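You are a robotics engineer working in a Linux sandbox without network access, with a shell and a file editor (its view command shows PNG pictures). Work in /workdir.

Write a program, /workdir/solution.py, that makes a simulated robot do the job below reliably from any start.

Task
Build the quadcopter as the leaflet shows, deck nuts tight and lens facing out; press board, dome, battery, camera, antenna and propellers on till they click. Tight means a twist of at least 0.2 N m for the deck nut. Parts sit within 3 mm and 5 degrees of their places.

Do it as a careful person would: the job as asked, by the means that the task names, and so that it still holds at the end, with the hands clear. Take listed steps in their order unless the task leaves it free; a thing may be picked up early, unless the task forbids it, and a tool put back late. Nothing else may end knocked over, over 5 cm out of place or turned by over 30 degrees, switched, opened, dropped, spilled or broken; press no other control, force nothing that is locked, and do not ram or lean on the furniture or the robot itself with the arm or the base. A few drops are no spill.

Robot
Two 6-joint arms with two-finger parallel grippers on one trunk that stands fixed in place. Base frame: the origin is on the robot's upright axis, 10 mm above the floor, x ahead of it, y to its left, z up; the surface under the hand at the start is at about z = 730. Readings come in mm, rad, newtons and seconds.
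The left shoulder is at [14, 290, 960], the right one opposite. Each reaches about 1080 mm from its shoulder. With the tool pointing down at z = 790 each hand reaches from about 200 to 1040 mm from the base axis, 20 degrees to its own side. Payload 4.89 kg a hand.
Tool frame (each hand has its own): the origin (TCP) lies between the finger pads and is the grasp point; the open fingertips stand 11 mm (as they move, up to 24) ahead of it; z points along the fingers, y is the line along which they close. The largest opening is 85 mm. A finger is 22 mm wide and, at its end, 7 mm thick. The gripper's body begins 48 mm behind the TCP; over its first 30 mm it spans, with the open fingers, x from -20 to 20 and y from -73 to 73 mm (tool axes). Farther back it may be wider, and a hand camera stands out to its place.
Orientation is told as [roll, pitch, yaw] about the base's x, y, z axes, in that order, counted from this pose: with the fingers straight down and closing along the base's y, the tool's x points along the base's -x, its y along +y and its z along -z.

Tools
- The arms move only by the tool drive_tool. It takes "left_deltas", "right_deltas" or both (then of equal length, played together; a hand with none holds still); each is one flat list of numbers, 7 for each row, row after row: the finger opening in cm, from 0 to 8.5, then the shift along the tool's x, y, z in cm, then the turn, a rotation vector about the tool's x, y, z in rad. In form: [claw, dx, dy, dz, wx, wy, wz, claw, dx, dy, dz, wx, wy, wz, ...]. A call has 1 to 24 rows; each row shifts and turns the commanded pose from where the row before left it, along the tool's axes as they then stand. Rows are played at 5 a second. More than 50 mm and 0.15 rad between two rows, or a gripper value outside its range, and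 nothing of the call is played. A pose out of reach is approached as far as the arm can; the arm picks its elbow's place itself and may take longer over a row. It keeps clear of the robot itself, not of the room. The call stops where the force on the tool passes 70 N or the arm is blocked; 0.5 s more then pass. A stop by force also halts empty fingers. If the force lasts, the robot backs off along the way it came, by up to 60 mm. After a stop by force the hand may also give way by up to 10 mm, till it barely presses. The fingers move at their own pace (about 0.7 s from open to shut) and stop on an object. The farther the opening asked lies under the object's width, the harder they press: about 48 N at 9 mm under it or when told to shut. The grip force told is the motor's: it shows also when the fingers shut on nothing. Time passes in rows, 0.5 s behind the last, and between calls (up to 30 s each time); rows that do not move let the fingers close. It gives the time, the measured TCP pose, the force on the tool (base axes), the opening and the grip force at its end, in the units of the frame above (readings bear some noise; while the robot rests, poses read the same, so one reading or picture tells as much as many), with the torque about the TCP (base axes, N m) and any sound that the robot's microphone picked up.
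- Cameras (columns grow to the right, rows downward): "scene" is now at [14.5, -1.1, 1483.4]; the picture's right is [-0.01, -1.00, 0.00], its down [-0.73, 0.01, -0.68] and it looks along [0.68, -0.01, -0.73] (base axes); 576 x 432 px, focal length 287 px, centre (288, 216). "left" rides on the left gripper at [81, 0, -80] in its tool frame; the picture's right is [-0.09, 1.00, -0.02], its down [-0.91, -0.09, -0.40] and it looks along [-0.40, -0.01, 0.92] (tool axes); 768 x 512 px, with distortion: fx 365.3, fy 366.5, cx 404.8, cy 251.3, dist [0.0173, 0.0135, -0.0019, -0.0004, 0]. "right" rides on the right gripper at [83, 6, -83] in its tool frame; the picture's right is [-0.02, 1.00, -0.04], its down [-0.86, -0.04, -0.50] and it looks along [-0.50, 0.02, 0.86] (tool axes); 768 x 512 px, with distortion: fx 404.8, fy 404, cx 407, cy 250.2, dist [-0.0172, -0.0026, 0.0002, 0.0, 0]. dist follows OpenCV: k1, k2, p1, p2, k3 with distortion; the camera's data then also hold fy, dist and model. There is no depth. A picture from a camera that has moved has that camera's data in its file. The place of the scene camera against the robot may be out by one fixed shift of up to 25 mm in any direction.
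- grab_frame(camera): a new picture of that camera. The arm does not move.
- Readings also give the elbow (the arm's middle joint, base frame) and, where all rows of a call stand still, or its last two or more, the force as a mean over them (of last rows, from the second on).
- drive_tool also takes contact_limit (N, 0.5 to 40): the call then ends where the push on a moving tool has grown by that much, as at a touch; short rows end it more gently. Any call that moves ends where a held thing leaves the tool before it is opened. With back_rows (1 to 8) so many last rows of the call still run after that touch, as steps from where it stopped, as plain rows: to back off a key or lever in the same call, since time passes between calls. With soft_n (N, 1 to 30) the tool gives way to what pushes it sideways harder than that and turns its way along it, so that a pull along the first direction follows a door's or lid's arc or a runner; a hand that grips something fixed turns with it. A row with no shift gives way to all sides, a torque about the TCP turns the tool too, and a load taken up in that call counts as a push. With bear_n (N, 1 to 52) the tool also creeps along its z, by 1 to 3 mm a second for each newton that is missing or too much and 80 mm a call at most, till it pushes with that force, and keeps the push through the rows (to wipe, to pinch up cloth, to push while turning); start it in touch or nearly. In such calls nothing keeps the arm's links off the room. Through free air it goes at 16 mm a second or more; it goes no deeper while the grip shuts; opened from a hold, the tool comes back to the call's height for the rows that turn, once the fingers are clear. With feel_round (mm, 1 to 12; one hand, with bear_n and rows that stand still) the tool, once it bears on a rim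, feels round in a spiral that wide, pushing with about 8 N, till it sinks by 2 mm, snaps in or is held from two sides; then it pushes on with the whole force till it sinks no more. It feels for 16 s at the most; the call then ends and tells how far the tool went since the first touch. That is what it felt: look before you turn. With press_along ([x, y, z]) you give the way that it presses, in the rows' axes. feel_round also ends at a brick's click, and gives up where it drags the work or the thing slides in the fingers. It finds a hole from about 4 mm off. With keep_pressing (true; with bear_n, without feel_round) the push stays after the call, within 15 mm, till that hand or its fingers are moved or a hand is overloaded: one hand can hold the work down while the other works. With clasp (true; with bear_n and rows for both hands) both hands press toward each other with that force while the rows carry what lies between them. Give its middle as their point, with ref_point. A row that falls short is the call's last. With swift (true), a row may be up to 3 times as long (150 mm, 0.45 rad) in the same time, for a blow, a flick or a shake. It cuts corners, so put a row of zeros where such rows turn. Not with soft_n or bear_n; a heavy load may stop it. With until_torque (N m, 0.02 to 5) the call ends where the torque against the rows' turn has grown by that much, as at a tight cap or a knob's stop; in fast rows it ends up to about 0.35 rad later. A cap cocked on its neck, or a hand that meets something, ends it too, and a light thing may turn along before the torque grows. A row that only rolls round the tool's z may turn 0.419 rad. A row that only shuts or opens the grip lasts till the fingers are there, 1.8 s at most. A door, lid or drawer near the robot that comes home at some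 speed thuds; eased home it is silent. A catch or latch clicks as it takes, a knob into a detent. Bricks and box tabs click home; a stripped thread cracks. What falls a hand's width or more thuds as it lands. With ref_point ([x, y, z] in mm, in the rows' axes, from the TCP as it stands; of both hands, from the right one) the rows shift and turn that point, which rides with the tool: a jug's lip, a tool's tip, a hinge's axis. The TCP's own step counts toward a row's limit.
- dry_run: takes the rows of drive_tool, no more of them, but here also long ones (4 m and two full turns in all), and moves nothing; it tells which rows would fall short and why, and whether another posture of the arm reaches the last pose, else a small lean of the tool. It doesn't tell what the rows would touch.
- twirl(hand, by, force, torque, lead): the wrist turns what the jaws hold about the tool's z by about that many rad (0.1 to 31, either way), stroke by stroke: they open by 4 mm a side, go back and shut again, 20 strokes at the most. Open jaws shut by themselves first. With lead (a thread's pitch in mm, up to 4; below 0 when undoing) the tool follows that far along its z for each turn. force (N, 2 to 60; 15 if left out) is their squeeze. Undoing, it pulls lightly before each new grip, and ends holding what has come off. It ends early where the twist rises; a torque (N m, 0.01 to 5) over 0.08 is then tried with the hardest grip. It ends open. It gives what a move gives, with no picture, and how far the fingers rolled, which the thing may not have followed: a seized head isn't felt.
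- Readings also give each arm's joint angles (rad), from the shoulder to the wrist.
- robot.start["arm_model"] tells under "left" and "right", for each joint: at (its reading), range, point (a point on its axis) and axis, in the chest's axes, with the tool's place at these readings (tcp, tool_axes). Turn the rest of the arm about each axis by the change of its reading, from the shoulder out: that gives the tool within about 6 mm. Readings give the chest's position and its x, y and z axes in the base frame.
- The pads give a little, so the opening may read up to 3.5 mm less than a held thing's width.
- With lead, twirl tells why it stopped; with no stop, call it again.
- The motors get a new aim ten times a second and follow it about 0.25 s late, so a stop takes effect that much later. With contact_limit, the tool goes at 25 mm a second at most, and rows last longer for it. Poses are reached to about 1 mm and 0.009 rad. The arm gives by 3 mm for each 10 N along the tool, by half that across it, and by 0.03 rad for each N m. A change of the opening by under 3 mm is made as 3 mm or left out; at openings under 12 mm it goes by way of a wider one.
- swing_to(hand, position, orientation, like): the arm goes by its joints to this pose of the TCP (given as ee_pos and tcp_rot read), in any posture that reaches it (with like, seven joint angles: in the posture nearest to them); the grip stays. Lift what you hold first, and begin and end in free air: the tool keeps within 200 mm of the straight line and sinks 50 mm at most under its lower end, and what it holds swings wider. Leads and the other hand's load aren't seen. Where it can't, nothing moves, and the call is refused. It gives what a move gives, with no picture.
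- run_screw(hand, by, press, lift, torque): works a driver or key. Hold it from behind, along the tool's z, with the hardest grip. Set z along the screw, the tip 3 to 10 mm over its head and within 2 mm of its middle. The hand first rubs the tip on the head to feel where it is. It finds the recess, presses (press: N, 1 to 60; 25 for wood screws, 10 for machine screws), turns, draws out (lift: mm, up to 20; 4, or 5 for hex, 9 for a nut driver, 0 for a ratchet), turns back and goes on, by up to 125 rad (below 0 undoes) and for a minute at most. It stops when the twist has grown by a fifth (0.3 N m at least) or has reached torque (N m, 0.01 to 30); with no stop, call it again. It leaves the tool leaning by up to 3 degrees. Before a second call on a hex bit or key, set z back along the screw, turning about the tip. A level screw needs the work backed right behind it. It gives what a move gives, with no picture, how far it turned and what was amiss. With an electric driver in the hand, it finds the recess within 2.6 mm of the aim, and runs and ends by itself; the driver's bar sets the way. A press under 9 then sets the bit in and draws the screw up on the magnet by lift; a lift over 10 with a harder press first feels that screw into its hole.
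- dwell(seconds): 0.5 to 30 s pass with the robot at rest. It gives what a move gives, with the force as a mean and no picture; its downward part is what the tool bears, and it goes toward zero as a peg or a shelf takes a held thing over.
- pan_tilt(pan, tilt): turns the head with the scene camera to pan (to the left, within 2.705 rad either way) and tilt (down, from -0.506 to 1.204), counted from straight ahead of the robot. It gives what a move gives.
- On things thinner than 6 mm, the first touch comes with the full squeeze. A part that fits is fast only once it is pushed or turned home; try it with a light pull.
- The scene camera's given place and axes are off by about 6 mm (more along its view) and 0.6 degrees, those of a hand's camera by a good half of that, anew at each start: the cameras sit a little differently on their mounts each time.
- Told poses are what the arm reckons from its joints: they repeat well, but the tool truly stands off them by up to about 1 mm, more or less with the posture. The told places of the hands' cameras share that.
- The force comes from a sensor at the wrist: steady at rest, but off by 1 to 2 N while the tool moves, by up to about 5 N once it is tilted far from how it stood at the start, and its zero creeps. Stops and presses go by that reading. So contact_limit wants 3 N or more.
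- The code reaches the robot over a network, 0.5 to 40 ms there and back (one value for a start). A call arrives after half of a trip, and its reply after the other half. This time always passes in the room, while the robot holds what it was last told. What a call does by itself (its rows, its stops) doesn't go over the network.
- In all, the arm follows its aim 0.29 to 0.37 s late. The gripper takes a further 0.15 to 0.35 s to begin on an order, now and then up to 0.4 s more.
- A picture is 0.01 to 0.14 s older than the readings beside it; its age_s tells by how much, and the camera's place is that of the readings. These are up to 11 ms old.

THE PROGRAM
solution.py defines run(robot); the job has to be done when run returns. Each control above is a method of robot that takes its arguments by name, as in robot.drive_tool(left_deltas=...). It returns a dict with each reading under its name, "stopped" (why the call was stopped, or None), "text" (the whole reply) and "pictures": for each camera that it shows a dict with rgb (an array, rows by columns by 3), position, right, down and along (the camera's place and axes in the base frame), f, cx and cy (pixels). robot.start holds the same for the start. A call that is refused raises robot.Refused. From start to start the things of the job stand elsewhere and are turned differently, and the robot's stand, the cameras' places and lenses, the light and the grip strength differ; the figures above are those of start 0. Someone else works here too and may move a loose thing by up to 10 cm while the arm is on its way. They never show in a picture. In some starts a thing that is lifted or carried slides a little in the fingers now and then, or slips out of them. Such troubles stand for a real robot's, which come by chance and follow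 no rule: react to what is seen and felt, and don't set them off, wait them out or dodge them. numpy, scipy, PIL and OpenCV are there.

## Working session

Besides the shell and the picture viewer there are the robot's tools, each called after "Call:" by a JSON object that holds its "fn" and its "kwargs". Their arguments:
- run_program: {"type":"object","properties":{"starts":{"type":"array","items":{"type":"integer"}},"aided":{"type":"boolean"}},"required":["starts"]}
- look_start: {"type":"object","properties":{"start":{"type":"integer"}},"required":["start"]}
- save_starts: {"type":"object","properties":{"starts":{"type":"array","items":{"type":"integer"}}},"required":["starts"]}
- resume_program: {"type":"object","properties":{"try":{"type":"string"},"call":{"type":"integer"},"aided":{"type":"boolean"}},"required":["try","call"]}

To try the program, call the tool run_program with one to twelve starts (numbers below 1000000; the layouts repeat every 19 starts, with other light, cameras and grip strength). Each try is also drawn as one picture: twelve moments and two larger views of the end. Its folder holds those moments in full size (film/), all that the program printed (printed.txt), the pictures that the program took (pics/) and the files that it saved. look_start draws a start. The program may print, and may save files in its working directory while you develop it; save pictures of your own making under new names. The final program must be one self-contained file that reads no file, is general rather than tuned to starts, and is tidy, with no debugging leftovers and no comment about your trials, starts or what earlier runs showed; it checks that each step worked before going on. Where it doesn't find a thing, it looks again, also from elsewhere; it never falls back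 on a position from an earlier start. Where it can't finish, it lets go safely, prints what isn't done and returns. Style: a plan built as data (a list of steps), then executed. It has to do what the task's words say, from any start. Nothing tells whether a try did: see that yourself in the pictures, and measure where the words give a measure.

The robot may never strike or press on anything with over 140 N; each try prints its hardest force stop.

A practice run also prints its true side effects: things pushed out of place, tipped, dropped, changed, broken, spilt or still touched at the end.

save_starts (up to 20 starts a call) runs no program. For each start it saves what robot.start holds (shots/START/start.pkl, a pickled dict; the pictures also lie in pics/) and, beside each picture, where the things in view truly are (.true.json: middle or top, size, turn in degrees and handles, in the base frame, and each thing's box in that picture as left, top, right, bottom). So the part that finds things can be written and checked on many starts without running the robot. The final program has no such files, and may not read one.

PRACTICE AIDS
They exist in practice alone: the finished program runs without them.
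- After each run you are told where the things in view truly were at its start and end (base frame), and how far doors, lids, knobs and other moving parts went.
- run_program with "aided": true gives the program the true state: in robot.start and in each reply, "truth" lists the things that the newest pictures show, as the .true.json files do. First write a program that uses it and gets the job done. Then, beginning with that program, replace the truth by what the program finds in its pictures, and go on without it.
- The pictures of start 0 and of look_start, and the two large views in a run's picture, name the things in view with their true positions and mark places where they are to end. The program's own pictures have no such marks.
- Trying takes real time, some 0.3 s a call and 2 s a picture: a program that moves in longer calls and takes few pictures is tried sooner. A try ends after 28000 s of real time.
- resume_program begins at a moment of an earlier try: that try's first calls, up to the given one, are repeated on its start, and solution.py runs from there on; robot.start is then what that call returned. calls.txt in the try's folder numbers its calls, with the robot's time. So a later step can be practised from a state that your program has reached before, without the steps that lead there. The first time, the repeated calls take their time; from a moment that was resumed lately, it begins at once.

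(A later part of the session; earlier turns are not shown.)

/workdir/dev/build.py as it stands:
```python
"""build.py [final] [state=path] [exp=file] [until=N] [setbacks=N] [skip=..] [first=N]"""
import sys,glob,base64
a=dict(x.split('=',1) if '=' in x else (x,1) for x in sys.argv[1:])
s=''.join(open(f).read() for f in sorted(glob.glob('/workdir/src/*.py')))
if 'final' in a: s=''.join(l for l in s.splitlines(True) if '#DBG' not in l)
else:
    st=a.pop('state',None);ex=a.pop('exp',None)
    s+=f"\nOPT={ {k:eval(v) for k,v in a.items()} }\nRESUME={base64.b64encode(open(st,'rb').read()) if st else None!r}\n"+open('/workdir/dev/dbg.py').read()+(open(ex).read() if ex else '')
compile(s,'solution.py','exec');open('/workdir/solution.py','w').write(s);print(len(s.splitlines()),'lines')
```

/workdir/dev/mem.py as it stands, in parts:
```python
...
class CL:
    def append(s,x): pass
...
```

```bash
cd /workdir; dev/ev 053_start129 1249 1600 'SETBACK|END|CRASH' | cut -c1-130 | head -24; dev/lg 053_start129 1254 1266 130
```

```text
[1249] pick yellow propeller right 5.85 [486 -67 743 -83 -30 27] grip [ 24 -19 13 67 2.48 1.64]
[1259] put [ 488 -159 741 -29 -1.55 0 ] 29 38
[1273] HUNT yellow propeller [ 489 -159 744] [(5.99, 1.14, 0
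[1273] pick yellow propeller right 0.16 [ 489 -159 735 0 0 4.37] grip [ 0 0 24 0 0 0 ]
[1298] END
[1254] . r 2869.8 [497.3 -42.6 764. ] F [-0.2 -0.5 2. ] Tz 0.03 w 11.5 0.1
[1255] . r 2871.9 [497.3 -42.6 764. ] F [-0.1 -0.7 1.9] Tz 0.03 w 1.9 89.3
[1256] follow yellow propeller 0.992 [-0. -0.47 0.28 -0.93 -0.66 0.64] False
[1256] in hand [-0.12 -0.86 0.54 -0.9 -0.72 0.55]
[1257] . r 2873.2 [497. -42.8 784.2] F [-0.3 -0.5 0.9] Tz -0.01 w 1.9 88.9
[1258] . r 2876.6 [ 512.1 -169.9 834.3] F [ 0.5 2.4 -3.4] Tz 0.11 w 1.9 89.3
[1259] regard 1.09 [ 0.15 0.1 0. -0. 0. -0. ]
[1259] put [ 488.21 -159.88 741.26 -29.07 -1.55 0. ] 29.11 38.93
[1260] . r 2880.3 [ 512. -170. 766.3] F [ 0.5 2.2 -3.5] Tz 0.1 w 1.9 89.3
[1261] . r 2882.0 [ 511.6 -170.1 761.3] F [ 0.8 2.3 -3.2] Tz 0.1 w 1.9 89.4 the force on the tool changed by as much as was asked;
[1262] . r 2883.9 [ 511.7 -170.2 762.1] F [ 0.6 2.3 -1.2] Tz 0.17 w 10.8 0.0
[1263] . r 2885.4 [ 512.9 -195.2 792.7] F [ 0.6 2.4 -3.6] Tz 0.1 w 10.8 0.8
[1263] EXAMINE [ 487.68 -155.48 747.9 ]
[1264] . r 2889.2 [ 496.6 -176.4 885.8] F [ 0.2 0.2 -0.7] Tz 0.0 w 85.2 0.0
[1266] . r 2891.6 [ 468.8 -131. 885.4] F [-0.3 -0.4 1.4] Tz 0.03 w 85.2 0.1
```

```bash
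cd /workdir && python dev/wrap.py; python dev/build.py final && wc -l solution.py && awk 'length>120' solution.py | wc -l && grep -n -i -E 'dbg|OPT\b|truth|pickle|open\(|np\.save|imwrite' solution.py | head -20; python -m pyflakes solution.py 2>&1 | head
```

```text
2409 lines
2409 solution.py
0
python3.13: No module named pyflakes
```

```bash
cd /workdir && sed -n 1,420p solution.py
```

```text
"""Build the quadcopter kit with two hands.

The parts are found by fitting their shapes to the edges in the hand cameras' pictures. The plan at the end of this
file lists the leaflet's steps. Each step checks its outcome by sight, touch or sound; after a setback the hands get
clear, the table is looked over again, and the first step that is not done is tried afresh.
"""
import itertools
from collections import Counter
from dataclasses import dataclass, replace
from functools import cache, lru_cache

import cv2
import numpy as np
from scipy.spatial import ConvexHull
from scipy.spatial.transform import Rotation

# ----------------------------------------------------------------------------
# Poses: 4 x 4 matrices, in mm and rad
# ----------------------------------------------------------------------------


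def shift(x=0.0, y=0.0, z=0.0):
    pose = np.eye(4)
    pose[:3, 3] = x, y, z
    return pose


def turn(x=0.0, y=0.0, z=0.0):
    pose = np.eye(4)
    pose[:3, :3] = cv2.Rodrigues(np.array([x, y, z], float))[0]
    return pose


def nudge(six):
    """The pose for a shift and a rotation vector."""
    return shift(*six[:3]) @ turn(*six[3:6])


def inverse(pose):
    back = np.eye(4)
    back[:3, :3] = pose[:3, :3].T
    back[:3, 3] = -back[:3, :3] @ pose[:3, 3]
    return back


def apply(pose, points):
    return np.asarray(points, float) @ pose[:3, :3].T + pose[:3, 3]


def rotvec(pose):
    return Rotation.from_matrix(pose[:3, :3]).as_rotvec()


def apart(a, b):
    """Distance and angle between two poses."""
    step = inverse(a) @ b
    return norm(step[:3, 3]), norm(rotvec(step))


def heading(pose):
    return float(np.arctan2(pose[1, 0], pose[0, 0]))


def tilt(pose):
    return float(np.arccos(np.clip(pose[2, 2], -1, 1)))


def wrap(angle):
    return (angle + np.pi) % (2 * np.pi) - np.pi


def norm(vector):
    return np.linalg.norm(vector, axis=-1)


def unit(vector):
    return vector / np.maximum(norm(vector), 1e-9)[..., None]


def swivel(a, b):
    """The rotation vector that turns one direction into another."""
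    return unit(np.cross(a, b)) * np.arctan2(norm(np.cross(a, b)), a @ b)


# ----------------------------------------------------------------------------
# Shapes: unions of convex solids, with points sampled along their edges
# ----------------------------------------------------------------------------


def ring(radius, z=0.0, at=(0.0, 0.0), sides=24):
    angle = np.arange(sides) * 2 * np.pi / sides
    return np.c_[at[0] + radius * np.cos(angle), at[1] + radius * np.sin(angle), np.full(sides, z)]


def bore(radius, z, at=(0.0, 0.0)):
    """A ring that faces down."""
    return ring(radius, z, at, 12)[::-1]


def oblong(half_x, half_y, z=0.0, at=(0.0, 0.0)):
    return np.array([[at[0] + i * half_x, at[1] + j * half_y, z] for i, j in ((1, 1), (-1, 1), (-1, -1), (1, -1))])


def lathe(profile, at=(0.0, 0.0), sides=24):
    return np.vstack([ring(radius, z, at, sides) for radius, z in profile])


def slab(outline, bottom, top):
    return np.array([[x, y, z] for z in (bottom, top) for x, y in outline])


def block(half_x, half_y, bottom, top, at=(0.0, 0.0), bevel=0.0):
    if not bevel:
        return np.vstack([oblong(half_x, half_y, z, at) for z in (bottom, top)])
    faces = [oblong(half_x - bevel, half_y - bevel, z, at) for z in (bottom, top)]
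    for z in (bottom + bevel, top - bevel):
        faces += [oblong(half_x, half_y - bevel, z, at), oblong(half_x - bevel, half_y, z, at)]
    return np.vstack(faces)


def mirrored(outline):
    return list(outline) + [(x, -y) for x, y in outline]


class Shape:
    """Convex solids (each given by its corners), marks (closed outlines, anticlockwise, on a face or inside
    a clear solid) and dim solids, whose edges do not show in pictures."""

    def __init__(self, solids, marks=(), dim=(), scale=1.0, pitch=1.5):
        self.solids = [scale * np.asarray(corners, float) for corners in [*solids, *dim]]
        self.corners = np.vstack(self.solids + [scale * np.asarray(mark, float) for mark in marks])
        edges, planes, first = [], [], 0
        for index, corners in enumerate(self.solids):
            hull = ConvexHull(corners)
            planes.append(np.unique(hull.equations.round(4), axis=0))
            for face, neighbours in enumerate(hull.neighbors):
                for opposite, other in enumerate(neighbours):
                    left, right = hull.equations[face, :3], hull.equations[other, :3]
                    if face < other and left @ right < 0.9995:
                        a, b = np.delete(hull.simplices[face], opposite) + first
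                        edges.append((a, b, left, right, left @ right < 0.8, index))
            first += len(corners)
        for index, mark in enumerate(marks, len(self.solids)):
            normal = unit(np.cross(mark[1] - mark[0], mark[2] - mark[1]))
            edges += [(first + k, first + (k + 1) % len(mark), normal, normal, True, index) for k in range(len(mark))]
            first += len(mark)
        a, b, left, right, sharp, owner = (np.array(column) for column in zip(*edges))
        count = np.maximum(1, np.round(norm(self.corners[a] - self.corners[b]) / pitch)).astype(int)
        edge = np.repeat(np.arange(len(count)), count)
        self.ends = a[edge], b[edge], np.concatenate([(np.arange(n) + 0.5) / n for n in count])[:, None]
        span = self.corners[b[edge]] - self.corners[a[edge]]
        self.points = self.corners[a[edge]] + self.ends[2] * span
        self.tangents = unit(span)
        self.weights = np.sqrt(norm(span) / count[edge] / pitch)
        self.left, self.right, self.sharp, self.owner = left[edge], right[edge], sharp[edge], owner[edge]
        self.shown = (self.owner < len(solids)) | (self.owner >= len(self.solids))
        self.planes = np.vstack(planes)
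        self.firsts = np.cumsum([0] + [len(p) for p in planes[:-1]])
        self.inner = (self.owner >= len(self.solids)) & (self.distance(self.points) < -0.3)
        self.hull = self.corners[ConvexHull(self.corners).vertices]
        self.middle = (self.corners.min(0) + self.corners.max(0)) / 2
        self.radius = float(norm(self.corners - self.middle).max())

    def batches(self, points):
        """The points in lots that are small enough to be compared with all planes at once."""
        return np.array_split(points, 1 + len(points) * len(self.planes) // 400_000)

    def hides(self, points, eye, swell):
        """Which points lie behind the shape, grown by swell, as seen from the eye (all in its own axes)."""
        normals, hidden = np.float32(self.planes[:, :3].T), []
        for batch in self.batches(points):
            height = np.float32(batch) @ normals + np.float32(self.planes[:, 3] - swell)
            rate = np.float32(eye - batch) @ normals
            crossing = -height / np.where(np.abs(rate) < 1e-6, 1e-6, rate)
            enters = np.maximum.reduceat(np.where(rate < 0, crossing, 0), self.firsts, axis=1)
            leaves = np.minimum.reduceat(np.where(rate < 0, 1, crossing), self.firsts, axis=1)
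            hidden.append((np.maximum(enters, 0) < leaves).any(axis=1))
        return np.concatenate(hidden)

    def distance(self, points):
        """How far the points lie outside the shape, at least."""
        heights = (batch @ self.planes[:, :3].T + self.planes[:, 3] for batch in self.batches(points))
        return np.concatenate([np.maximum.reduceat(height, self.firsts, axis=1).min(axis=1) for height in heights])

    def seen_edges(self, eye):
        """Indices of the sampled points on creases and outlines that the eye sees."""
        sight = eye - self.points
        left, right = (sight * self.left).sum(1) > 0, (sight * self.right).sum(1) > 0
        index = np.flatnonzero(self.shown & ((left != right) | (self.sharp & left)))
        return index[self.inner[index] | ~self.hides(self.points[index], eye, -0.12)]


# ----------------------------------------------------------------------------
# The kit at its nominal size; each part's axes stand upright as it sits when fitted
# ----------------------------------------------------------------------------

X, Y, Z, ROUND = (1, 0, 0), (0, 1, 0), (0, 0, 1), None
SIGNS = (1, -1)
CORNERS = tuple(itertools.product(SIGNS, SIGNS))
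FRAME_TOP, ARM_TOP, DECK_TOP, BOSS_TOP, MOTOR_TOP = 14.0, 22.0, 27.0, 31.0, 38.2
HOLES_RADIUS, MOTOR_RADIUS = 30.5, 110.0
STUD_X, CAMERA_X, BATTERY_X, ANTENNA_X = 39.0, 68.0, -69.0, -95.0


def post(radius, bottom, top, at):
    return lathe([(radius, bottom), (radius, top - 0.9), (radius - 0.7, top)], at, 12)


def hole(radius, top, x=0.0):
    return ring(radius, top, (x, 0), 12), bore(radius, 0, (x, 0))


def frame_solids():
    side = [(82, 16), (50, 35), (-85, 35), (-104, 9)]
    outline = side + [(x, -y) for x, y in side[::-1]]
    top = FRAME_TOP
    solids = [post(2.4, top, top + 7.5, np.array(corner) * radius / np.sqrt(2)) for radius in (23, 38)
              for corner in CORNERS]
    solids += [post(2.3, top, top + 18.5, (sign * STUD_X, 0))
               for sign in SIGNS] + [post(3, top, top + 8, (ANTENNA_X, 0))]
    for x, half_x, half_y in ((CAMERA_X, 11.9, 11.9), (BATTERY_X, 13.9, 29.9)):
        for sign in SIGNS:
            solids.append(block(0.95, half_y + 0.95, top, top + 4.8, (x + sign * half_x, 0)))
            solids.append(block(half_x + 0.95, 0.95, top, top + 4.8, (x, sign * half_y)))
    marks = [oblong(3.7, 2.2, top + 0.1, (x, sign * 5)) for x in (CAMERA_X, BATTERY_X) for sign in SIGNS]
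    return solids, marks + [slab(outline, top, top)[:8]], [slab(outline, 0, top)]


def arm_solids():
    motor = (MOTOR_RADIUS - HOLES_RADIUS, 0)
    solids = [slab(mirrored([(-14.5, 8.05), (motor[0], 8.05)]), 0, 8), lathe([(14, 0), (14, 8)], motor, 32),
              lathe([(11.95, 9.4), (11.95, 23.2), (11, 24.2)], motor, 32), post(2, 24.2, 32, motor)]
    marks = [*hole(2.7, 8, 7.5), *hole(2.7, 8, -7.5), oblong(22, 2.65, 8.3, (47.5, 0))]
    return solids, marks, [lathe([(5.5, -14), (7.2, 0)], motor, 12), lathe([(10.7, 8), (10.7, 9.4)], motor, 12)]


def plate_solids():
    outline = [(i * (39 + 12 * np.cos(t)), j * (16 + 12 * np.sin(t))) for i, j in CORNERS
               for t in np.linspace(0, np.pi / 2, 5)]
    solids = [slab(outline, 0, 5), lathe([(21.7, 5), (21.7, 8), (20.7, 9)], sides=40)]
    solids += [post(1.5, 9, 15, 10 * np.array(corner)) for corner in CORNERS]
    return solids, [*hole(2.75, 5, STUD_X), *hole(2.75, 5, -STUD_X)], []


def nut_solids():
    return [lathe([(10.05, 5), (10.05, 14)], sides=40), lathe([(6, 0), (6, 5)])], hole(2.7, 14), []


def board_solids():
    feet = [lathe([(4, 0), (4, 7)], 10 * np.array(corner), 16) for corner in CORNERS]
    return feet, [oblong(14, 14, 8.6)], [block(14, 14, 7, 8.6), block(4.2, 4.2, 8.6, 10.8)]


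def dome_solids():
    shell = lathe([(24.9, 0), (24.9, 16), (21.7, 25.3), (17.3, 29.1), (12, 31.7), (1, 34)], sides=40)
    return [shell], [ring(22.05, 0.4, sides=40), ring(20.25, 23.75, sides=40), ring(0.85, 34),
                     ring(22.05, sides=40)[::-1]], []


def battery_solids():
    return [block(28.05, 12.05, 0, 21, bevel=2)], [oblong(22, 8.9, 21)], []


def camera_solids():
    lens = apply(shift(z=13) @ turn(y=np.pi / 2), lathe([(6, 10), (6, 19)], sides=20))
    return [block(10, 10, 0, 22, bevel=1.5), lens], [], []


def antenna_solids():
    return [lathe([(7.55, 0), (7.55, 8.6)], sides=6), lathe([(7.3, 8.6), (6.3, 14.5), (5.5, 17)]),
            lathe([(6.3, 10), (6.3, 29.9), (4, 34)])], [bore(3.2, 0)], []


def propeller_solids(hand):
    blade = []
    for x, half in ((7.6, 3.9), (18.3, 7.1), (28.5, 7.6), (38.7, 5.8), (44.9, 3)):
        pitch = hand * (0.625 - 0.0098 * x)
        blade += [(x, sign * half * np.cos(pitch), 5 + sign * half * np.sin(pitch)) for sign in SIGNS]
        blade += [(x, 0, 5 + sign * 0.8) for sign in SIGNS]
    hub = lathe([(7.95, 0), (7.95, 10.1), (6.65, 13.3), (3.6, 15.4), (0.3, 16)])
    return [hub] + [apply(turn(z=angle), blade) for angle in (0, np.pi)], [bore(2.3, 0)], []


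def propeller_pinches(hand):
    """By the hub, by a blade's edges or by its faces."""
    faces = [(23 * sign, 5, 3, (0, -hand * sign * np.sin(0.4), np.cos(0.4))) for sign in SIGNS]
    return (0, 6, 16, Y), (0, 8, 16, Z), (27, 5, 14, Y), (-27, 5, 14, Y), *faces


def tipped(*degrees):
    """Orientations, each tipped about x and y by a pair of angles."""
    return tuple(turn(x=np.radians(x)) @ turn(y=np.radians(y)) for x, y in degrees)


@dataclass(frozen=True, eq=False)
class Kind:
    name: str
    solids: tuple
    count: int
    folds: int  # it looks alike so many times in a turn about its z; 0 if it is round
    crisp: float  # its usual edge score
    tint: tuple  # hue, tolerance and least saturation of the patch by which it is spotted; empty if it is grey
    patch: tuple  # that patch's middle (x, z) in the part's axes, its area and its share of the part's outline
    grips: tuple  # from above: the fingertips' x and z, the width between them, and the hand's turn in degrees
    pinches: tuple  # from any side: their middle's x and z, their width, and the axis along which the fingers close
    rests: tuple = tipped((0, 0))  # how it lies on the bare table
    leans: tuple = ()  # how it may lie on other things


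RED, YELLOW, ORANGE, GOLD = (355, 22, 0.22), (56, 14, 0.25), (24, 14, 0.35), (38, 16, 0.35)
GREEN, BLUE, PURPLE = (140, 45, 0.15), (222, 24, 0.25), (280, 35, 0.1)
ALL_ROUND = range(0, 180, 30)
FRAME = Kind("frame", frame_solids(), 1, 1, 0.42, (), (-11, 7, 13500, 0.9), ((-8, 3, 70, 0),),
             ((-8, 7, 70, Y), (-76, 7, 70, Y)))
RED_ARM = Kind("red arm", arm_solids(), 2, 1, 0.56, RED, (79.5, 23, 550, 0.15), ((12, 1, 16, 0),),
               (*((x, 4, 16, Y) for x in (-6, 14, 34, 52)), (45, 4, 8, Z),
                (79.5, 19, 24, ROUND), (79.5, 4, 28, Y), (79.5, -7, 12.7, ROUND)),
               tipped((0, -8.9)), tipped((0, 0)))
YELLOW_ARM = replace(RED_ARM, name="yellow arm", tint=YELLOW)
PLATE = Kind("deck plate", plate_solids(), 1, 2, 0.5, GREEN, (0, 5, 6000, 0.9), ((0, 0.8, 56, 0),),
             ((0, 2.5, 56, Y), (25, 2.5, 56, Y), (-25, 2.5, 56, Y), (0, 8.2, 43.4, ROUND)),
             leans=tipped((0, 12), (0, -12), (14, 0), (-14, 0)))
NUT = Kind("deck nut", nut_solids(), 2, 0, 0.58, (), (0, 8, 800, 0.9),
           tuple((0, 4, 20, angle) for angle in ALL_ROUND), ((0, 10, 20, ROUND),))
BOARD = Kind("board", board_solids(), 1, 1, 0.45, PURPLE, (0, 8, 800, 0.6),
             ((0, 1.5, 28, 0), (0, 1.5, 28, 90)), ((0, 6, 28, X), (0, 6, 28, Y)))
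DOME = Kind("dome", dome_solids(), 1, 0, 0.38, (), (0, 12, 3000, 0.9),
            tuple((0, 4, 50, angle) for angle in ALL_ROUND), ((0, 10, 50, ROUND),))
BATTERY = Kind("battery", battery_solids(), 1, 2, 0.6, BLUE, (0, 14, 1900, 0.7),
               ((0, 7, 56, 90),), ((0, 13, 56, X), (0, 13, 24, Y)))
CAMERA = Kind("camera", camera_solids(), 1, 1, 0.52, ORANGE, (0, 14, 650, 0.8), ((0, 7, 20, 0),),
              ((0, 14, 20, Y), (4.5, 13, 29, X)))
ANTENNA = Kind("antenna", antenna_solids(), 1, 6, 0.54, GOLD, (0, 4.3, 170, 0.2),
               tuple((0, 17, 12.6, angle) for angle in ALL_ROUND),
               ((0, 24, 12.6, ROUND), (0, 4, 14, ROUND), (0, 17, 34, Z)),
               tipped((0, 0), (0, 94)))
RED_PROPELLER = Kind("red propeller", propeller_solids(1), 2, 2, 0.64, RED, (0, 7, 1100, 0.9),
                     ((0, 1, 16, 0),), propeller_pinches(1))
YELLOW_PROPELLER = replace(RED_PROPELLER, name="yellow propeller", solids=propeller_solids(-1), tint=YELLOW,
                           pinches=propeller_pinches(-1))
ARMS = (RED_ARM, YELLOW_ARM)
LOOSE = (PLATE, *ARMS, RED_PROPELLER, YELLOW_PROPELLER, BATTERY, CAMERA, BOARD, NUT, DOME, ANTENNA)


# ----------------------------------------------------------------------------
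# Pictures, and fitting shapes to their edges
# ----------------------------------------------------------------------------


def sample(image, pixels, mode=cv2.INTER_LINEAR):
    """The image's values at pixels of any array shape; zero outside it."""
    flat = np.asarray(pixels, np.float32).reshape(-1, 2)
    padded = np.resize(flat, (-(-len(flat) // 1024), 1024, 2))
    values = cv2.remap(image, padded, None, mode).reshape(-1, *image.shape[2:])
    return values[:len(flat)].reshape(pixels.shape[:-1] + image.shape[2:])


class View:
    """One picture with its camera's pose, and the bodies (shape, pose, swell) that block the sight."""

    def __init__(self, picture, correction=np.eye(4)):
        self.rgb = np.ascontiguousarray(picture["rgb"])
        u, _, v = np.linalg.svd(np.column_stack([picture["right"], picture["down"], picture["along"]]))
        self.told = shift(*picture["position"])
        self.told[:3, :3] = u @ v
        self.pose = self.told @ correction
        self.focal = np.array([picture["f"], picture.get("fy", picture["f"])])
        self.centre = np.array([picture["cx"], picture["cy"]])
        self.lens = np.asarray(picture.get("dist", np.zeros(5)), float)
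        self.blockers = []

    @property
    def eye(self):
        return self.pose[:3, 3]

    def project(self, points, camera=None):
        local = apply(inverse(self.pose if camera is None else camera), points)
        depth = np.maximum(local[..., 2], 1.0)
        x, y = np.clip(local[..., 0] / depth, -1.6, 1.6), np.clip(local[..., 1] / depth, -1.2, 1.2)
        k1, k2, p1, p2, k3 = self.lens
        r2 = x * x + y * y
        radial = 1 + r2 * (k1 + r2 * (k2 + r2 * k3))
        bent = (x * radial + 2 * p1 * x * y + p2 * (r2 + 2 * x * x),
                y * radial + p1 * (r2 + 2 * y * y) + 2 * p2 * x * y)
        return np.stack(bent, -1) * self.focal + self.centre

    def rays(self, pixels):
        straight = cv2.undistortPoints(((pixels - self.centre) / self.focal)[:, None], np.eye(3), self.lens)[:, 0]
        return np.c_[straight, np.ones(len(straight))] @ self.pose[:3, :3].T

    def sees(self, points, others=(), border=4):
        """Which points are inside the picture and not behind a blocker or one of the other bodies."""
        pixels = self.project(points)
        seen = ((pixels > border) & (pixels < np.array(self.rgb.shape[1::-1]) - 1 - border)).all(-1)
        for shape, pose, swell in [*self.blockers, *others]:
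            if seen.any():
                back = inverse(pose)
                seen[seen] = ~shape.hides(apply(back, points[seen]), apply(back, self.eye), swell)
        return seen

    def open_sight(self):
        """For every fourth pixel, 1 where no blocker is in the way."""
        rows, columns = self.rgb.shape[:2]
        pixels = np.stack(np.meshgrid(np.arange(0, columns, 4), np.arange(0, rows, 4)), -1)
        far = self.eye + 1000 * self.rays(pixels.reshape(-1, 2))
        return self.sees(far).reshape(pixels.shape[:2]).astype(np.float32)

    def edges_of(self, shape, pose, others=()):
        index = shape.seen_edges(apply(inverse(pose), self.eye))
        return index[self.sees(apply(pose, shape.points[index]), others)]

    def trace(self, shape, pose, index):
        """Pixels of a shape's edge points, and the edges' normals in the picture."""
        pixels = self.project(apply(pose, shape.points[index]))
        along = unit(self.project(apply(pose, shape.points[index] + 0.1 * shape.tangents[index])) - pixels)
        return pixels, np.c_[-along[:, 1], along[:, 0]]

    @lru_cache(16)
    def edge_field(self, blur):
        """Cosine and sine of twice the edge normal's angle, scaled by the edge's (saturating) strength."""
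```

```bash
cd /workdir && python - <<'E'
import ast,re,collections
s=open('solution.py').read()
t=ast.parse(s)
names=collections.Counter(re.findall(r'[A-Za-z_][A-Za-z_0-9]*',s))
for n in ast.walk(t):
    if isinstance(n,(ast.FunctionDef,ast.ClassDef)) and names[n.name]<2: print('unused def',n.name)
    if isinstance(n,ast.Name) and isinstance(n.ctx,ast.Store) and names[n.id]<2: print('unused',n.id,n.lineno)
    if isinstance(n,ast.alias) and names[(n.asname or n.name)]<2: print('unused import',n.name)
import solution
print('ok')
E
cp solution.py solution_final_v1.py; cp -r src bak_src_10; grep -n "print(" solution.py
```

```text
ok
1892:def footprint(pose):
1919:        points = GRID[::4, ::4][painted(footprint(origin))[::4, ::4]] - origin[:2, 3]
1967:        self.site = painted(footprint(site))
2093:            self.site = painted(footprint(self.frame.pose))
2270:            print(f"The {seat.kind.name} sits on its seat and was pressed with full force, but no click was heard.")
2394:            print(f"Setback: {setback}")
2407:        print("Not done:", "; ".join(step.text for step in left()))
```

Call:
{"fn": "run_program", "kwargs": {"starts": [132,140,141,145,146,150]}}

```text
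start 132: the program ran to its end; ended at 1465 s after 888 calls; force stops 0; side effects: none; picture: runs/054_start132/film.png
truly, at the start (base frame, mm): quadcopter frame middle [609.0, 65.0, 756.0], turned -72.0 degrees; red motor arm middle [643.0, 457.0, 757.0], turned -111.0 degrees; yellow motor arm middle [582.0, 326.0, 763.0], turned -4.0 degrees; red motor arm middle [824.0, 462.0, 757.0], turned 29.0 degrees; yellow motor arm middle [538.0, -86.0, 757.0], turned -87.0 degrees; deck plate middle [864.0, 133.0, 748.0], turned -6.0 degrees; deck nut middle [516.0, -242.0, 748.0], turned -174.0 degrees; deck nut middle [593.0, 365.0, 748.0], turned -149.0 degrees; flight board middle [776.0, 46.0, 746.0], turned -8.0 degrees; clear dome middle [589.0, -305.0, 757.0], turned -162.0 degrees; flight battery middle [834.0, -276.0, 751.0], turned 104.0 degrees; flight camera middle [602.0, 201.0, 751.0], turned -163.0 degrees; stub antenna middle [640.0, -13.0, 748.0], turned -154.0 degrees; red propeller middle [670.0, -58.0, 749.0], turned -18.0 degrees; yellow propeller middle [594.0, -215.0, 749.0], turned -113.0 degrees; red propeller middle [808.0, -104.0, 749.0], turned -133.0 degrees
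truly, at the end (base frame, mm): quadcopter frame middle [641.0, 9.0, 756.0], turned -146.0 degrees; red motor arm middle [648.0, 81.0, 763.0], turned 79.0 degrees; yellow motor arm middle [700.0, 5.0, 763.0], turned -11.0 degrees; red motor arm middle [623.0, -47.0, 763.0], turned -101.0 degrees; yellow motor arm middle [572.0, 30.0, 763.0], turned 168.0 degrees; deck plate middle [636.0, 17.0, 768.0], turned 34.0 degrees; deck nut middle [656.0, -13.0, 773.0], turned -119.0 degrees; deck nut middle [615.0, 48.0, 772.0], turned -4.0 degrees; clear dome middle [636.0, 17.0, 782.0], turned 165.0 degrees; flight battery middle [672.0, -36.0, 764.0], turned 34.0 degrees; flight camera middle [598.0, 73.0, 765.0], turned -145.0 degrees; stub antenna middle [685.0, -56.0, 770.0], turned 155.0 degrees; red propeller middle [655.0, 118.0, 784.0], turned 79.0 degrees; yellow propeller middle [736.0, -2.0, 784.0], turned 168.0 degrees; red propeller middle [616.0, -83.0, 784.0], turned 80.0 degrees; yellow propeller middle [536.0, 38.0, 784.0], turned -13.0 degrees

start 140: the program ran to its end; ended at 1438 s after 833 calls; force stops 0; side effects: none; picture: runs/054_start140/film.png
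truly, at the start (base frame, mm): quadcopter frame middle [606.0, -12.0, 762.0], turned -69.0 degrees; red motor arm middle [614.0, 192.0, 763.0], turned -72.0 degrees; yellow motor arm middle [423.0, 257.0, 763.0], turned -70.0 degrees; red motor arm middle [546.0, 55.0, 763.0], turned -147.0 degrees; yellow motor arm middle [647.0, -163.0, 763.0], turned 12.0 degrees; deck plate middle [533.0, 220.0, 754.0], turned -1.0 degrees; deck nut middle [641.0, 274.0, 753.0], turned -47.0 degrees; deck nut middle [696.0, -210.0, 753.0], turned -119.0 degrees; flight board middle [508.0, -246.0, 752.0], turned 58.0 degrees; clear dome middle [818.0, -73.0, 763.0], turned -162.0 degrees; flight battery middle [764.0, -146.0, 756.0], turned -36.0 degrees; flight camera middle [709.0, -253.0, 757.0], turned -75.0 degrees; stub antenna middle [590.0, 363.0, 753.0], turned 111.0 degrees; red propeller middle [588.0, -251.0, 754.0], turned 49.0 degrees; yellow propeller middle [726.0, -361.0, 754.0], turned -44.0 degrees; red propeller middle [619.0, -349.0, 754.0], turned 174.0 degrees
truly, at the end (base frame, mm): quadcopter frame middle [597.0, 2.0, 762.0], turned -23.0 degrees; red motor arm middle [655.0, 17.0, 768.0], turned 23.0 degrees; yellow motor arm middle [568.0, 54.0, 768.0], turned 111.0 degrees; red motor arm middle [531.0, -33.0, 768.0], turned -158.0 degrees; yellow motor arm middle [618.0, -70.0, 768.0], turned -68.0 degrees; deck plate middle [593.0, -9.0, 774.0], turned 157.0 degrees; deck nut middle [607.0, 26.0, 779.0], turned -71.0 degrees; deck nut middle [578.0, -42.0, 778.0], turned 21.0 degrees; flight board middle [593.0, -9.0, 781.0], turned -23.0 degrees; clear dome middle [593.0, -9.0, 788.0], turned 115.0 degrees; flight battery middle [618.0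, 52.0, 770.0], turned -23.0 degrees; flight camera middle [566.0, -72.0, 770.0], turned -24.0 degrees; stub antenna middle [628.0, 75.0, 776.0], turned -27.0 degrees; red propeller middle [690.0, 32.0, 791.0], turned -157.0 degrees; yellow propeller middle [554.0, 89.0, 791.0], turned 111.0 degrees; red propeller middle [495.0, -47.0, 790.0], turned -155.0 degrees

start 141: the program ran to its end; ended at 1420 s after 880 calls; force stops 0; side effects: none; picture: runs/054_start141/film.png
truly, at the start (base frame, mm): quadcopter frame middle [577.0, 31.0, 758.0], turned -91.0 degrees; red motor arm middle [665.0, 242.0, 759.0], turned -79.0 degrees; yellow motor arm middle [618.0, 457.0, 759.0], turned 20.0 degrees; red motor arm middle [503.0, 160.0, 759.0], turned -167.0 degrees; yellow motor arm middle [520.0, -54.0, 759.0], turned 4.0 degrees; deck plate middle [549.0, 321.0, 750.0], turned -43.0 degrees; deck nut middle [687.0, -62.0, 749.0], turned 31.0 degrees; deck nut middle [424.0, 283.0, 749.0], turned -72.0 degrees; flight board middle [583.0, 164.0, 748.0], turned 34.0 degrees; clear dome middle [762.0, -245.0, 759.0], turned -4.0 degrees; flight battery middle [522.0, -330.0, 752.0], turned -61.0 degrees; flight camera middle [545.0, -105.0, 753.0], turned 153.0 degrees; stub antenna middle [461.0, -249.0, 749.0], turned 176.0 degrees; red propeller middle [544.0, -173.0, 750.0], turned 26.0 degrees; yellow propeller middle [764.0, -58.0, 750.0], turned 103.0 degrees; red propeller middle [664.0, -296.0, 750.0], turned -158.0 degrees
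truly, at the end (base frame, mm): quadcopter frame middle [627.0, 14.0, 758.0], turned -36.0 degrees; red motor arm middle [687.0, 16.0, 765.0], turned 10.0 degrees; yellow motor arm middle [632.0, -61.0, 764.0], turned -81.0 degrees; red motor arm middle [555.0, -7.0, 764.0], turned -170.0 degrees; yellow motor arm middle [610.0, 71.0, 765.0], turned 100.0 degrees; deck plate middle [621.0, 5.0, 770.0], turned -36.0 degrees; deck nut middle [643.0, 36.0, 775.0], turned 87.0 degrees; clear dome middle [621.0, 5.0, 784.0], turned 12.0 degrees; flight battery middle [660.0, 59.0, 766.0], turned -36.0 degrees; flight camera middle [581.0, -51.0, 766.0], turned -35.0 degrees; stub antenna middle [674.0, 79.0, 772.0], turned 149.0 degrees; red propeller middle [725.0, 23.0, 787.0], turned 10.0 degrees; yellow propeller middle [638.0, -98.0, 787.0], turned 99.0 degrees; red propeller middle [518.0, -13.0, 787.0], turned 10.0 degrees; yellow propeller middle [604.0, 109.0, 787.0], turned 100.0 degrees; printed board case middle [613.0, 616.0, 751.0], turned 66.0 degrees

start 145: the program ran to its end; ended at 1567 s after 907 calls; force stops 0; side effects: none; picture: runs/054_start145/film.png
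truly, at the start (base frame, mm): quadcopter frame middle [567.0, -217.0, 756.0], turned 123.0 degrees; red motor arm middle [460.0, 45.0, 757.0], turned -165.0 degrees; yellow motor arm middle [498.0, 364.0, 757.0], turned 110.0 degrees; red motor arm middle [410.0, 260.0, 762.0], turned 6.0 degrees; yellow motor arm middle [636.0, 133.0, 757.0], turned -29.0 degrees; deck plate middle [655.0, 468.0, 747.0], turned -124.0 degrees; deck nut middle [559.0, 520.0, 747.0], turned 119.0 degrees; deck nut middle [814.0, -325.0, 747.0], turned 100.0 degrees; flight board middle [541.0, -326.0, 745.0], turned 127.0 degrees; clear dome middle [598.0, -77.0, 757.0], turned -161.0 degrees; flight battery middle [709.0, -144.0, 750.0], turned 68.0 degrees; flight camera middle [659.0, 256.0, 751.0], turned -87.0 degrees; stub antenna middle [616.0, -293.0, 747.0], turned 2.0 degrees; red propeller middle [474.0, -82.0, 748.0], turned 135.0 degrees; yellow propeller middle [752.0, 1.0, 748.0], turned 122.0 degrees; red propeller middle [787.0, -191.0, 748.0], turned -163.0 degrees
truly, at the end (base frame, mm): quadcopter frame middle [586.0, -151.0, 756.0], turned 170.0 degrees; red motor arm middle [532.0, -180.0, 763.0], turned -144.0 degrees; yellow motor arm middle [628.0, -196.0, 763.0], turned -54.0 degrees; red motor arm middle [643.0, -100.0, 762.0], turned 36.0 degrees; yellow motor arm middle [548.0, -84.0, 762.0], turned 125.0 degrees; deck plate middle [587.0, -139.0, 769.0], turned 170.0 degrees; deck nut middle [594.0, -102.0, 773.0], turned -152.0 degrees; deck nut middle [581.0, -178.0, 773.0], turned 166.0 degrees; clear dome middle [587.0, -139.0, 783.0], turned 176.0 degrees; flight battery middle [576.0, -207.0, 764.0], turned -10.0 degrees; flight camera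 middle [600.0, -70.0, 765.0], turned 169.0 degrees; stub antenna middle [571.0, -232.0, 770.0], turned 110.0 degrees; red propeller middle [675.0, -77.0, 785.0], turned -144.0 degrees; yellow propeller middle [650.0, -228.0, 785.0], turned 126.0 degrees; red propeller middle [500.0, -202.0, 785.0], turned 36.0 degrees; yellow propeller middle [526.0, -51.0, 785.0], turned -55.0 degrees
Setback: the dome is not where it was

start 146: the program ran to its end; ended at 1464 s after 864 calls; force stops 0; side effects: none; picture: runs/054_start146/film.png
truly, at the start (base frame, mm): quadcopter frame middle [466.0, 20.0, 746.0], turned -3.0 degrees; red motor arm middle [654.0, 221.0, 747.0], turned -4.0 degrees; yellow motor arm middle [460.0, 508.0, 747.0], turned 106.0 degrees; red motor arm middle [529.0, 303.0, 747.0], turned -109.0 degrees; yellow motor arm middle [411.0, 227.0, 747.0], turned 96.0 degrees; deck plate middle [737.0, 364.0, 738.0], turned 5.0 degrees; deck nut middle [789.0, 234.0, 737.0], turned 25.0 degrees; deck nut middle [768.0, 444.0, 737.0], turned -10.0 degrees; flight board middle [563.0, 156.0, 736.0], turned 17.0 degrees; clear dome middle [671.0, -150.0, 747.0], turned -158.0 degrees; flight battery middle [706.0, -3.0, 741.0], turned 67.0 degrees; flight camera middle [794.0, 6.0, 741.0], turned 103.0 degrees; stub antenna middle [738.0, -110.0, 737.0], turned 142.0 degrees; red propeller middle [496.0, -143.0, 738.0], turned -15.0 degrees; yellow propeller middle [478.0, -292.0, 738.0], turned -6.0 degrees; red propeller middle [597.0, -176.0, 738.0], turned 136.0 degrees
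truly, at the end (base frame, mm): quadcopter frame middle [582.0, 12.0, 746.0], turned -5.0 degrees; red motor arm middle [631.0, 45.0, 752.0], turned 41.0 degrees; yellow motor arm middle [623.0, -49.0, 752.0], turned -51.0 degrees; red motor arm middle [531.0, -41.0, 752.0], turned -140.0 degrees; yellow motor arm middle [539.0, 52.0, 752.0], turned 130.0 degrees; deck plate middle [581.0, 1.0, 758.0], turned 175.0 degrees; deck nut middle [578.0, -35.0, 762.0], turned -71.0 degrees; flight board middle [581.0, 1.0, 765.0], turned -5.0 degrees; clear dome middle [581.0, 1.0, 772.0], turned 144.0 degrees; flight battery middle [587.0, 66.0, 754.0], turned 175.0 degrees; flight camera middle [575.0, -66.0, 754.0], turned -5.0 degrees; red propeller middle [502.0, -65.0, 774.0], turned -140.0 degrees; yellow propeller middle [514.0, 80.0, 774.0], turned 130.0 degrees; red propeller middle [659.0, 69.0, 774.0], turned -139.0 degrees; yellow propeller middle [646.0, -78.0, 774.0], turned 129.0 degrees; arm rest bar middle [482.0, 390.0, 741.0], turned -140.0 degrees

start 150: the program ran to its end; ended at 1609 s after 927 calls; force stops 0; side effects: none; picture: runs/054_start150/film.png
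truly, at the start (base frame, mm): quadcopter frame middle [554.0, 67.0, 762.0], turned -51.0 degrees; red motor arm middle [406.0, 532.0, 763.0], turned 138.0 degrees; yellow motor arm middle [376.0, 375.0, 768.0], turned 19.0 degrees; red motor arm middle [420.0, 161.0, 763.0], turned -73.0 degrees; yellow motor arm middle [414.0, 256.0, 763.0], turned 10.0 degrees; deck plate middle [619.0, 198.0, 753.0], turned -86.0 degrees; deck nut middle [552.0, 238.0, 753.0], turned 104.0 degrees; deck nut middle [407.0, 68.0, 753.0], turned 63.0 degrees; flight board middle [609.0, 505.0, 751.0], turned -130.0 degrees; clear dome middle [702.0, -247.0, 762.0], turned 2.0 degrees; flight battery middle [446.0, 17.0, 756.0], turned -80.0 degrees; flight camera middle [523.0, 166.0, 757.0], turned 28.0 degrees; stub antenna middle [617.0, -250.0, 753.0], turned 88.0 degrees; red propeller middle [734.0, 126.0, 754.0], turned -141.0 degrees; yellow propeller middle [805.0, 8.0, 754.0], turned -96.0 degrees; red propeller middle [760.0, -152.0, 754.0], turned -154.0 degrees
truly, at the end (base frame, mm): quadcopter frame middle [603.0, 8.0, 762.0], turned -20.0 degrees; red motor arm middle [540.0, -30.0, 768.0], turned -155.0 degrees; yellow motor arm middle [572.0, 58.0, 768.0], turned 115.0 degrees; red motor arm middle [660.0, 26.0, 768.0], turned 25.0 degrees; yellow motor arm middle [628.0, -61.0, 768.0], turned -64.0 degrees; deck plate middle [600.0, -2.0, 774.0], turned 160.0 degrees; deck nut middle [587.0, -37.0, 778.0], turned -37.0 degrees; clear dome middle [600.0, -2.0, 788.0], turned 33.0 degrees; flight battery middle [622.0, 60.0, 769.0], turned -20.0 degrees; flight camera middle [576.0, -66.0, 770.0], turned -19.0 degrees; red propeller middle [694.0, 42.0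, 790.0], turned -155.0 degrees; yellow propeller middle [556.0, 92.0, 790.0], turned 115.0 degrees; red propeller middle [506.0, -46.0, 790.0], turned 25.0 degrees; yellow propeller middle [644.0, -96.0, 790.0], turned -65.0 degrees; arm rest bar middle [377.0, 389.0, 753.0], turned -66.0 degrees; deck trestle middle [537.0, 346.0, 752.0], turned -35.0 degrees
```

View /workdir/runs/054_start146/film.png

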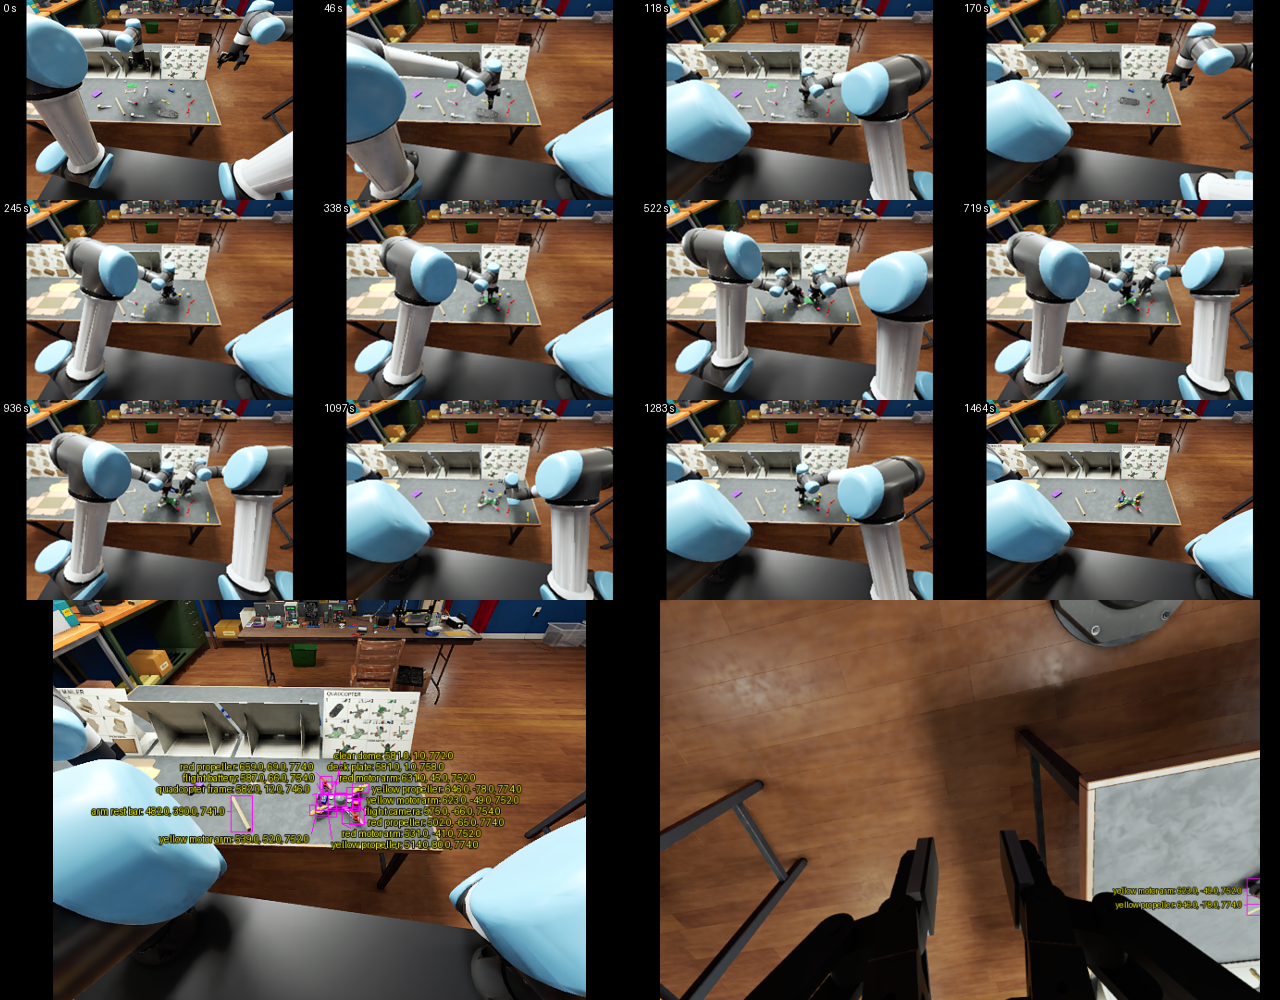

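```bash
cd /workdir && ls runs/054_start146 runs/054_start146/film; for s in 132 140 141 145 146 150; do echo == $s; cat runs/054_start$s/printed.txt | head; grep -c -i click runs/054_start$s/calls.txt; done; head -5 runs/054_start146/calls.txt | cut -c1-300
```

```text
runs/054_start146:
calls.txt
film
film.png
pics
printed.txt
solution.py

runs/054_start146/film:
00_0s.png
01_46s.png
02_118s.png
03_170s.png
04_245s.png
05_338s.png
06_522s.png
07_719s.png
08_936s.png
09_1097s.png
10_1283s.png
11_1464s.png
== 132
0
== 140
0
== 141
0
== 145
Setback: the dome is not where it was
0
== 146
0
== 150
0
1 3.5 s drive_tool
2 5.6 s drive_tool
3 5.6 s grab_frame
4 7.8 s drive_tool
5 7.8 s grab_frame
```

```bash
cd /workdir && for s in 132 140 141 145 146 150; do ls runs/054_start$s/pics | grep png | tail -4 | tr '\n' ' '; echo; done; tail -25 runs/054_start146/calls.txt; sed -n '/^# The plan/,$p' solution.py | head -150
```

```text
929_right.png 931_right.png 936_right.png 941_right.png 
875_right.png 877_right.png 880_right.png 887_right.png 
920_right.png 923_right.png 926_right.png 934_right.png 
946_right.png 948_right.png 951_right.png 960_right.png 
908_left.png 910_left.png 914_left.png 919_left.png 
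970_left.png 972_left.png 975_left.png 982_left.png 
840 1423.7 s drive_tool
841 1424.0 s grab_frame
842 1429.7 s drive_tool
843 1429.7 s grab_frame
844 1432.9 s drive_tool
845 1433.0 s grab_frame
846 1435.0 s drive_tool
847 1437.1 s drive_tool
848 1437.1 s grab_frame
849 1438.3 s drive_tool
850 1442.9 s drive_tool
851 1442.9 s grab_frame
852 1445.5 s drive_tool
853 1445.6 s grab_frame
854 1447.4 s drive_tool
855 1448.5 s drive_tool
856 1450.8 s drive_tool
857 1450.8 s grab_frame
858 1453.3 s drive_tool
859 1454.4 s drive_tool
860 1456.3 s drive_tool
861 1457.7 s drive_tool
862 1458.0 s grab_frame
863 1459.8 s drive_tool
864 1464.4 s drive_tool
# The plan
# ----------------------------------------------------------------------------

TRIES = 10


@dataclass(frozen=True)
class Step:
    text: str
    action: callable
    seat: Seat = None


def make_plan():
    """The steps in the leaflet's order. The frame's x points to its camera bay."""
    motors = ((YELLOW_ARM, YELLOW_PROPELLER, 45), (RED_ARM, RED_PROPELLER, 135), (YELLOW_ARM, YELLOW_PROPELLER, -135),
              (RED_ARM, RED_PROPELLER, -45))
    arms = [Seat(kind, turn(z=np.radians(angle)) @ shift(HOLES_RADIUS, 0, FRAME_TOP), 7.5, 3.2)
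            for kind, _, angle in motors]
    plate = Seat(PLATE, shift(z=ARM_TOP), 10.5, 3.2)
    nuts = [Seat(NUT, shift(sign * STUD_X, 0, DECK_TOP), 5.2, 7) for sign in SIGNS]
    clicking = [Seat(BOARD, shift(z=BOSS_TOP - ARM_TOP), 6, 4, plate),
                Seat(DOME, shift(z=DECK_TOP - ARM_TOP), 4.5, 3, plate),
                Seat(ANTENNA, shift(ANTENNA_X, 0, FRAME_TOP) @ turn(z=np.pi / 2), 8, 5, tips=True),
                Seat(CAMERA, shift(CAMERA_X, 0, FRAME_TOP), 4.8, 3.3, tips=True, bay=(10, 10)),
                Seat(BATTERY, shift(BATTERY_X, 0, FRAME_TOP) @ turn(z=np.pi / 2), 4.8, 3.3, tips=True, bay=(28, 12))]
    clicking += [Seat(kind, shift(MOTOR_RADIUS - HOLES_RADIUS, 0, MOTOR_TOP - FRAME_TOP), 7.8, 5, arm)
                 for (_, kind, _), arm in zip(motors, arms)]
    return [Step("find the parts", lambda builder, _: builder.get_bearings()),
            Step("set out the frame", Builder.set_out),
            *(Step(f"lay a {seat.kind.name} on the frame", Builder.lay, seat) for seat in (*arms, plate)),
            *(Step("run a deck nut down", Builder.run_down, seat) for seat in nuts),
            Step("set the arms straight", Builder.straighten),
            *(Step("tighten a deck nut", Builder.tighten, seat) for seat in nuts),
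            Step("look the clamped arms over", Builder.measure),
            *(Step(f"press the {seat.kind.name} on", Builder.press_on, seat) for seat in clicking)]


def run(robot):
    builder, plan, done, setbacks = Builder(robot), make_plan(), set(), Counter()

    def left():
        return [step for step in plan if step not in done or step.seat and step.seat not in builder.fitted]

    def attempt(action, *arguments):
        try:
            action(*arguments)
        except Exception as setback:  # whatever has gone wrong, the hands are still to be got clear
            print(f"Setback: {setback}")
            return False
        return True

    in_order = True
    while left() and setbacks[step := left()[0]] < TRIES:
        if not in_order:
            in_order = attempt(builder.recover)
        elif in_order := attempt(step.action, builder, step.seat):
            done.add(step)
        setbacks[step] += not in_order
    if left():
        any(attempt(builder.stand_clear) for _ in range(3))
        print("Not done:", "; ".join(step.text for step in left()))
    for hand in builder.hands:
        attempt(builder.travel, hand, hand.parking)
```

```bash
cd /workdir && cat > dev/endshots.py <<'E'
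import sys,glob,json,re,numpy as np,cv2
# usage: endshots.py RUN out  start:x,y,z ...
run,out=sys.argv[1:3]
rows=[]
for a in sys.argv[3:]:
    s,p=a.split(':'); p=np.array([float(v) for v in p.split(',')])
    fs=sorted([f for f in glob.glob(f'runs/{run}_start{s}/pics/*.png') if 'scene' not in f],key=lambda f:int(f.split('/')[-1].split('_')[0]))
    im=cv2.imread(fs[-1]); cv2.putText(im,s,(10,30),0,1,(0,255,255),2)
    rows.append(im)
while len(rows)%2: rows.append(rows[0]*0)
cv2.imwrite(out,np.vstack([np.hstack(rows[i:i+2]) for i in range(0,len(rows),2)]))
E
python dev/endshots.py 054 /tmp/end054.png 132:0,0,0 140:0,0,0 141:0,0,0 145:0,0,0 146:0,0,0 150:0,0,0
```

```text
(no output)
```

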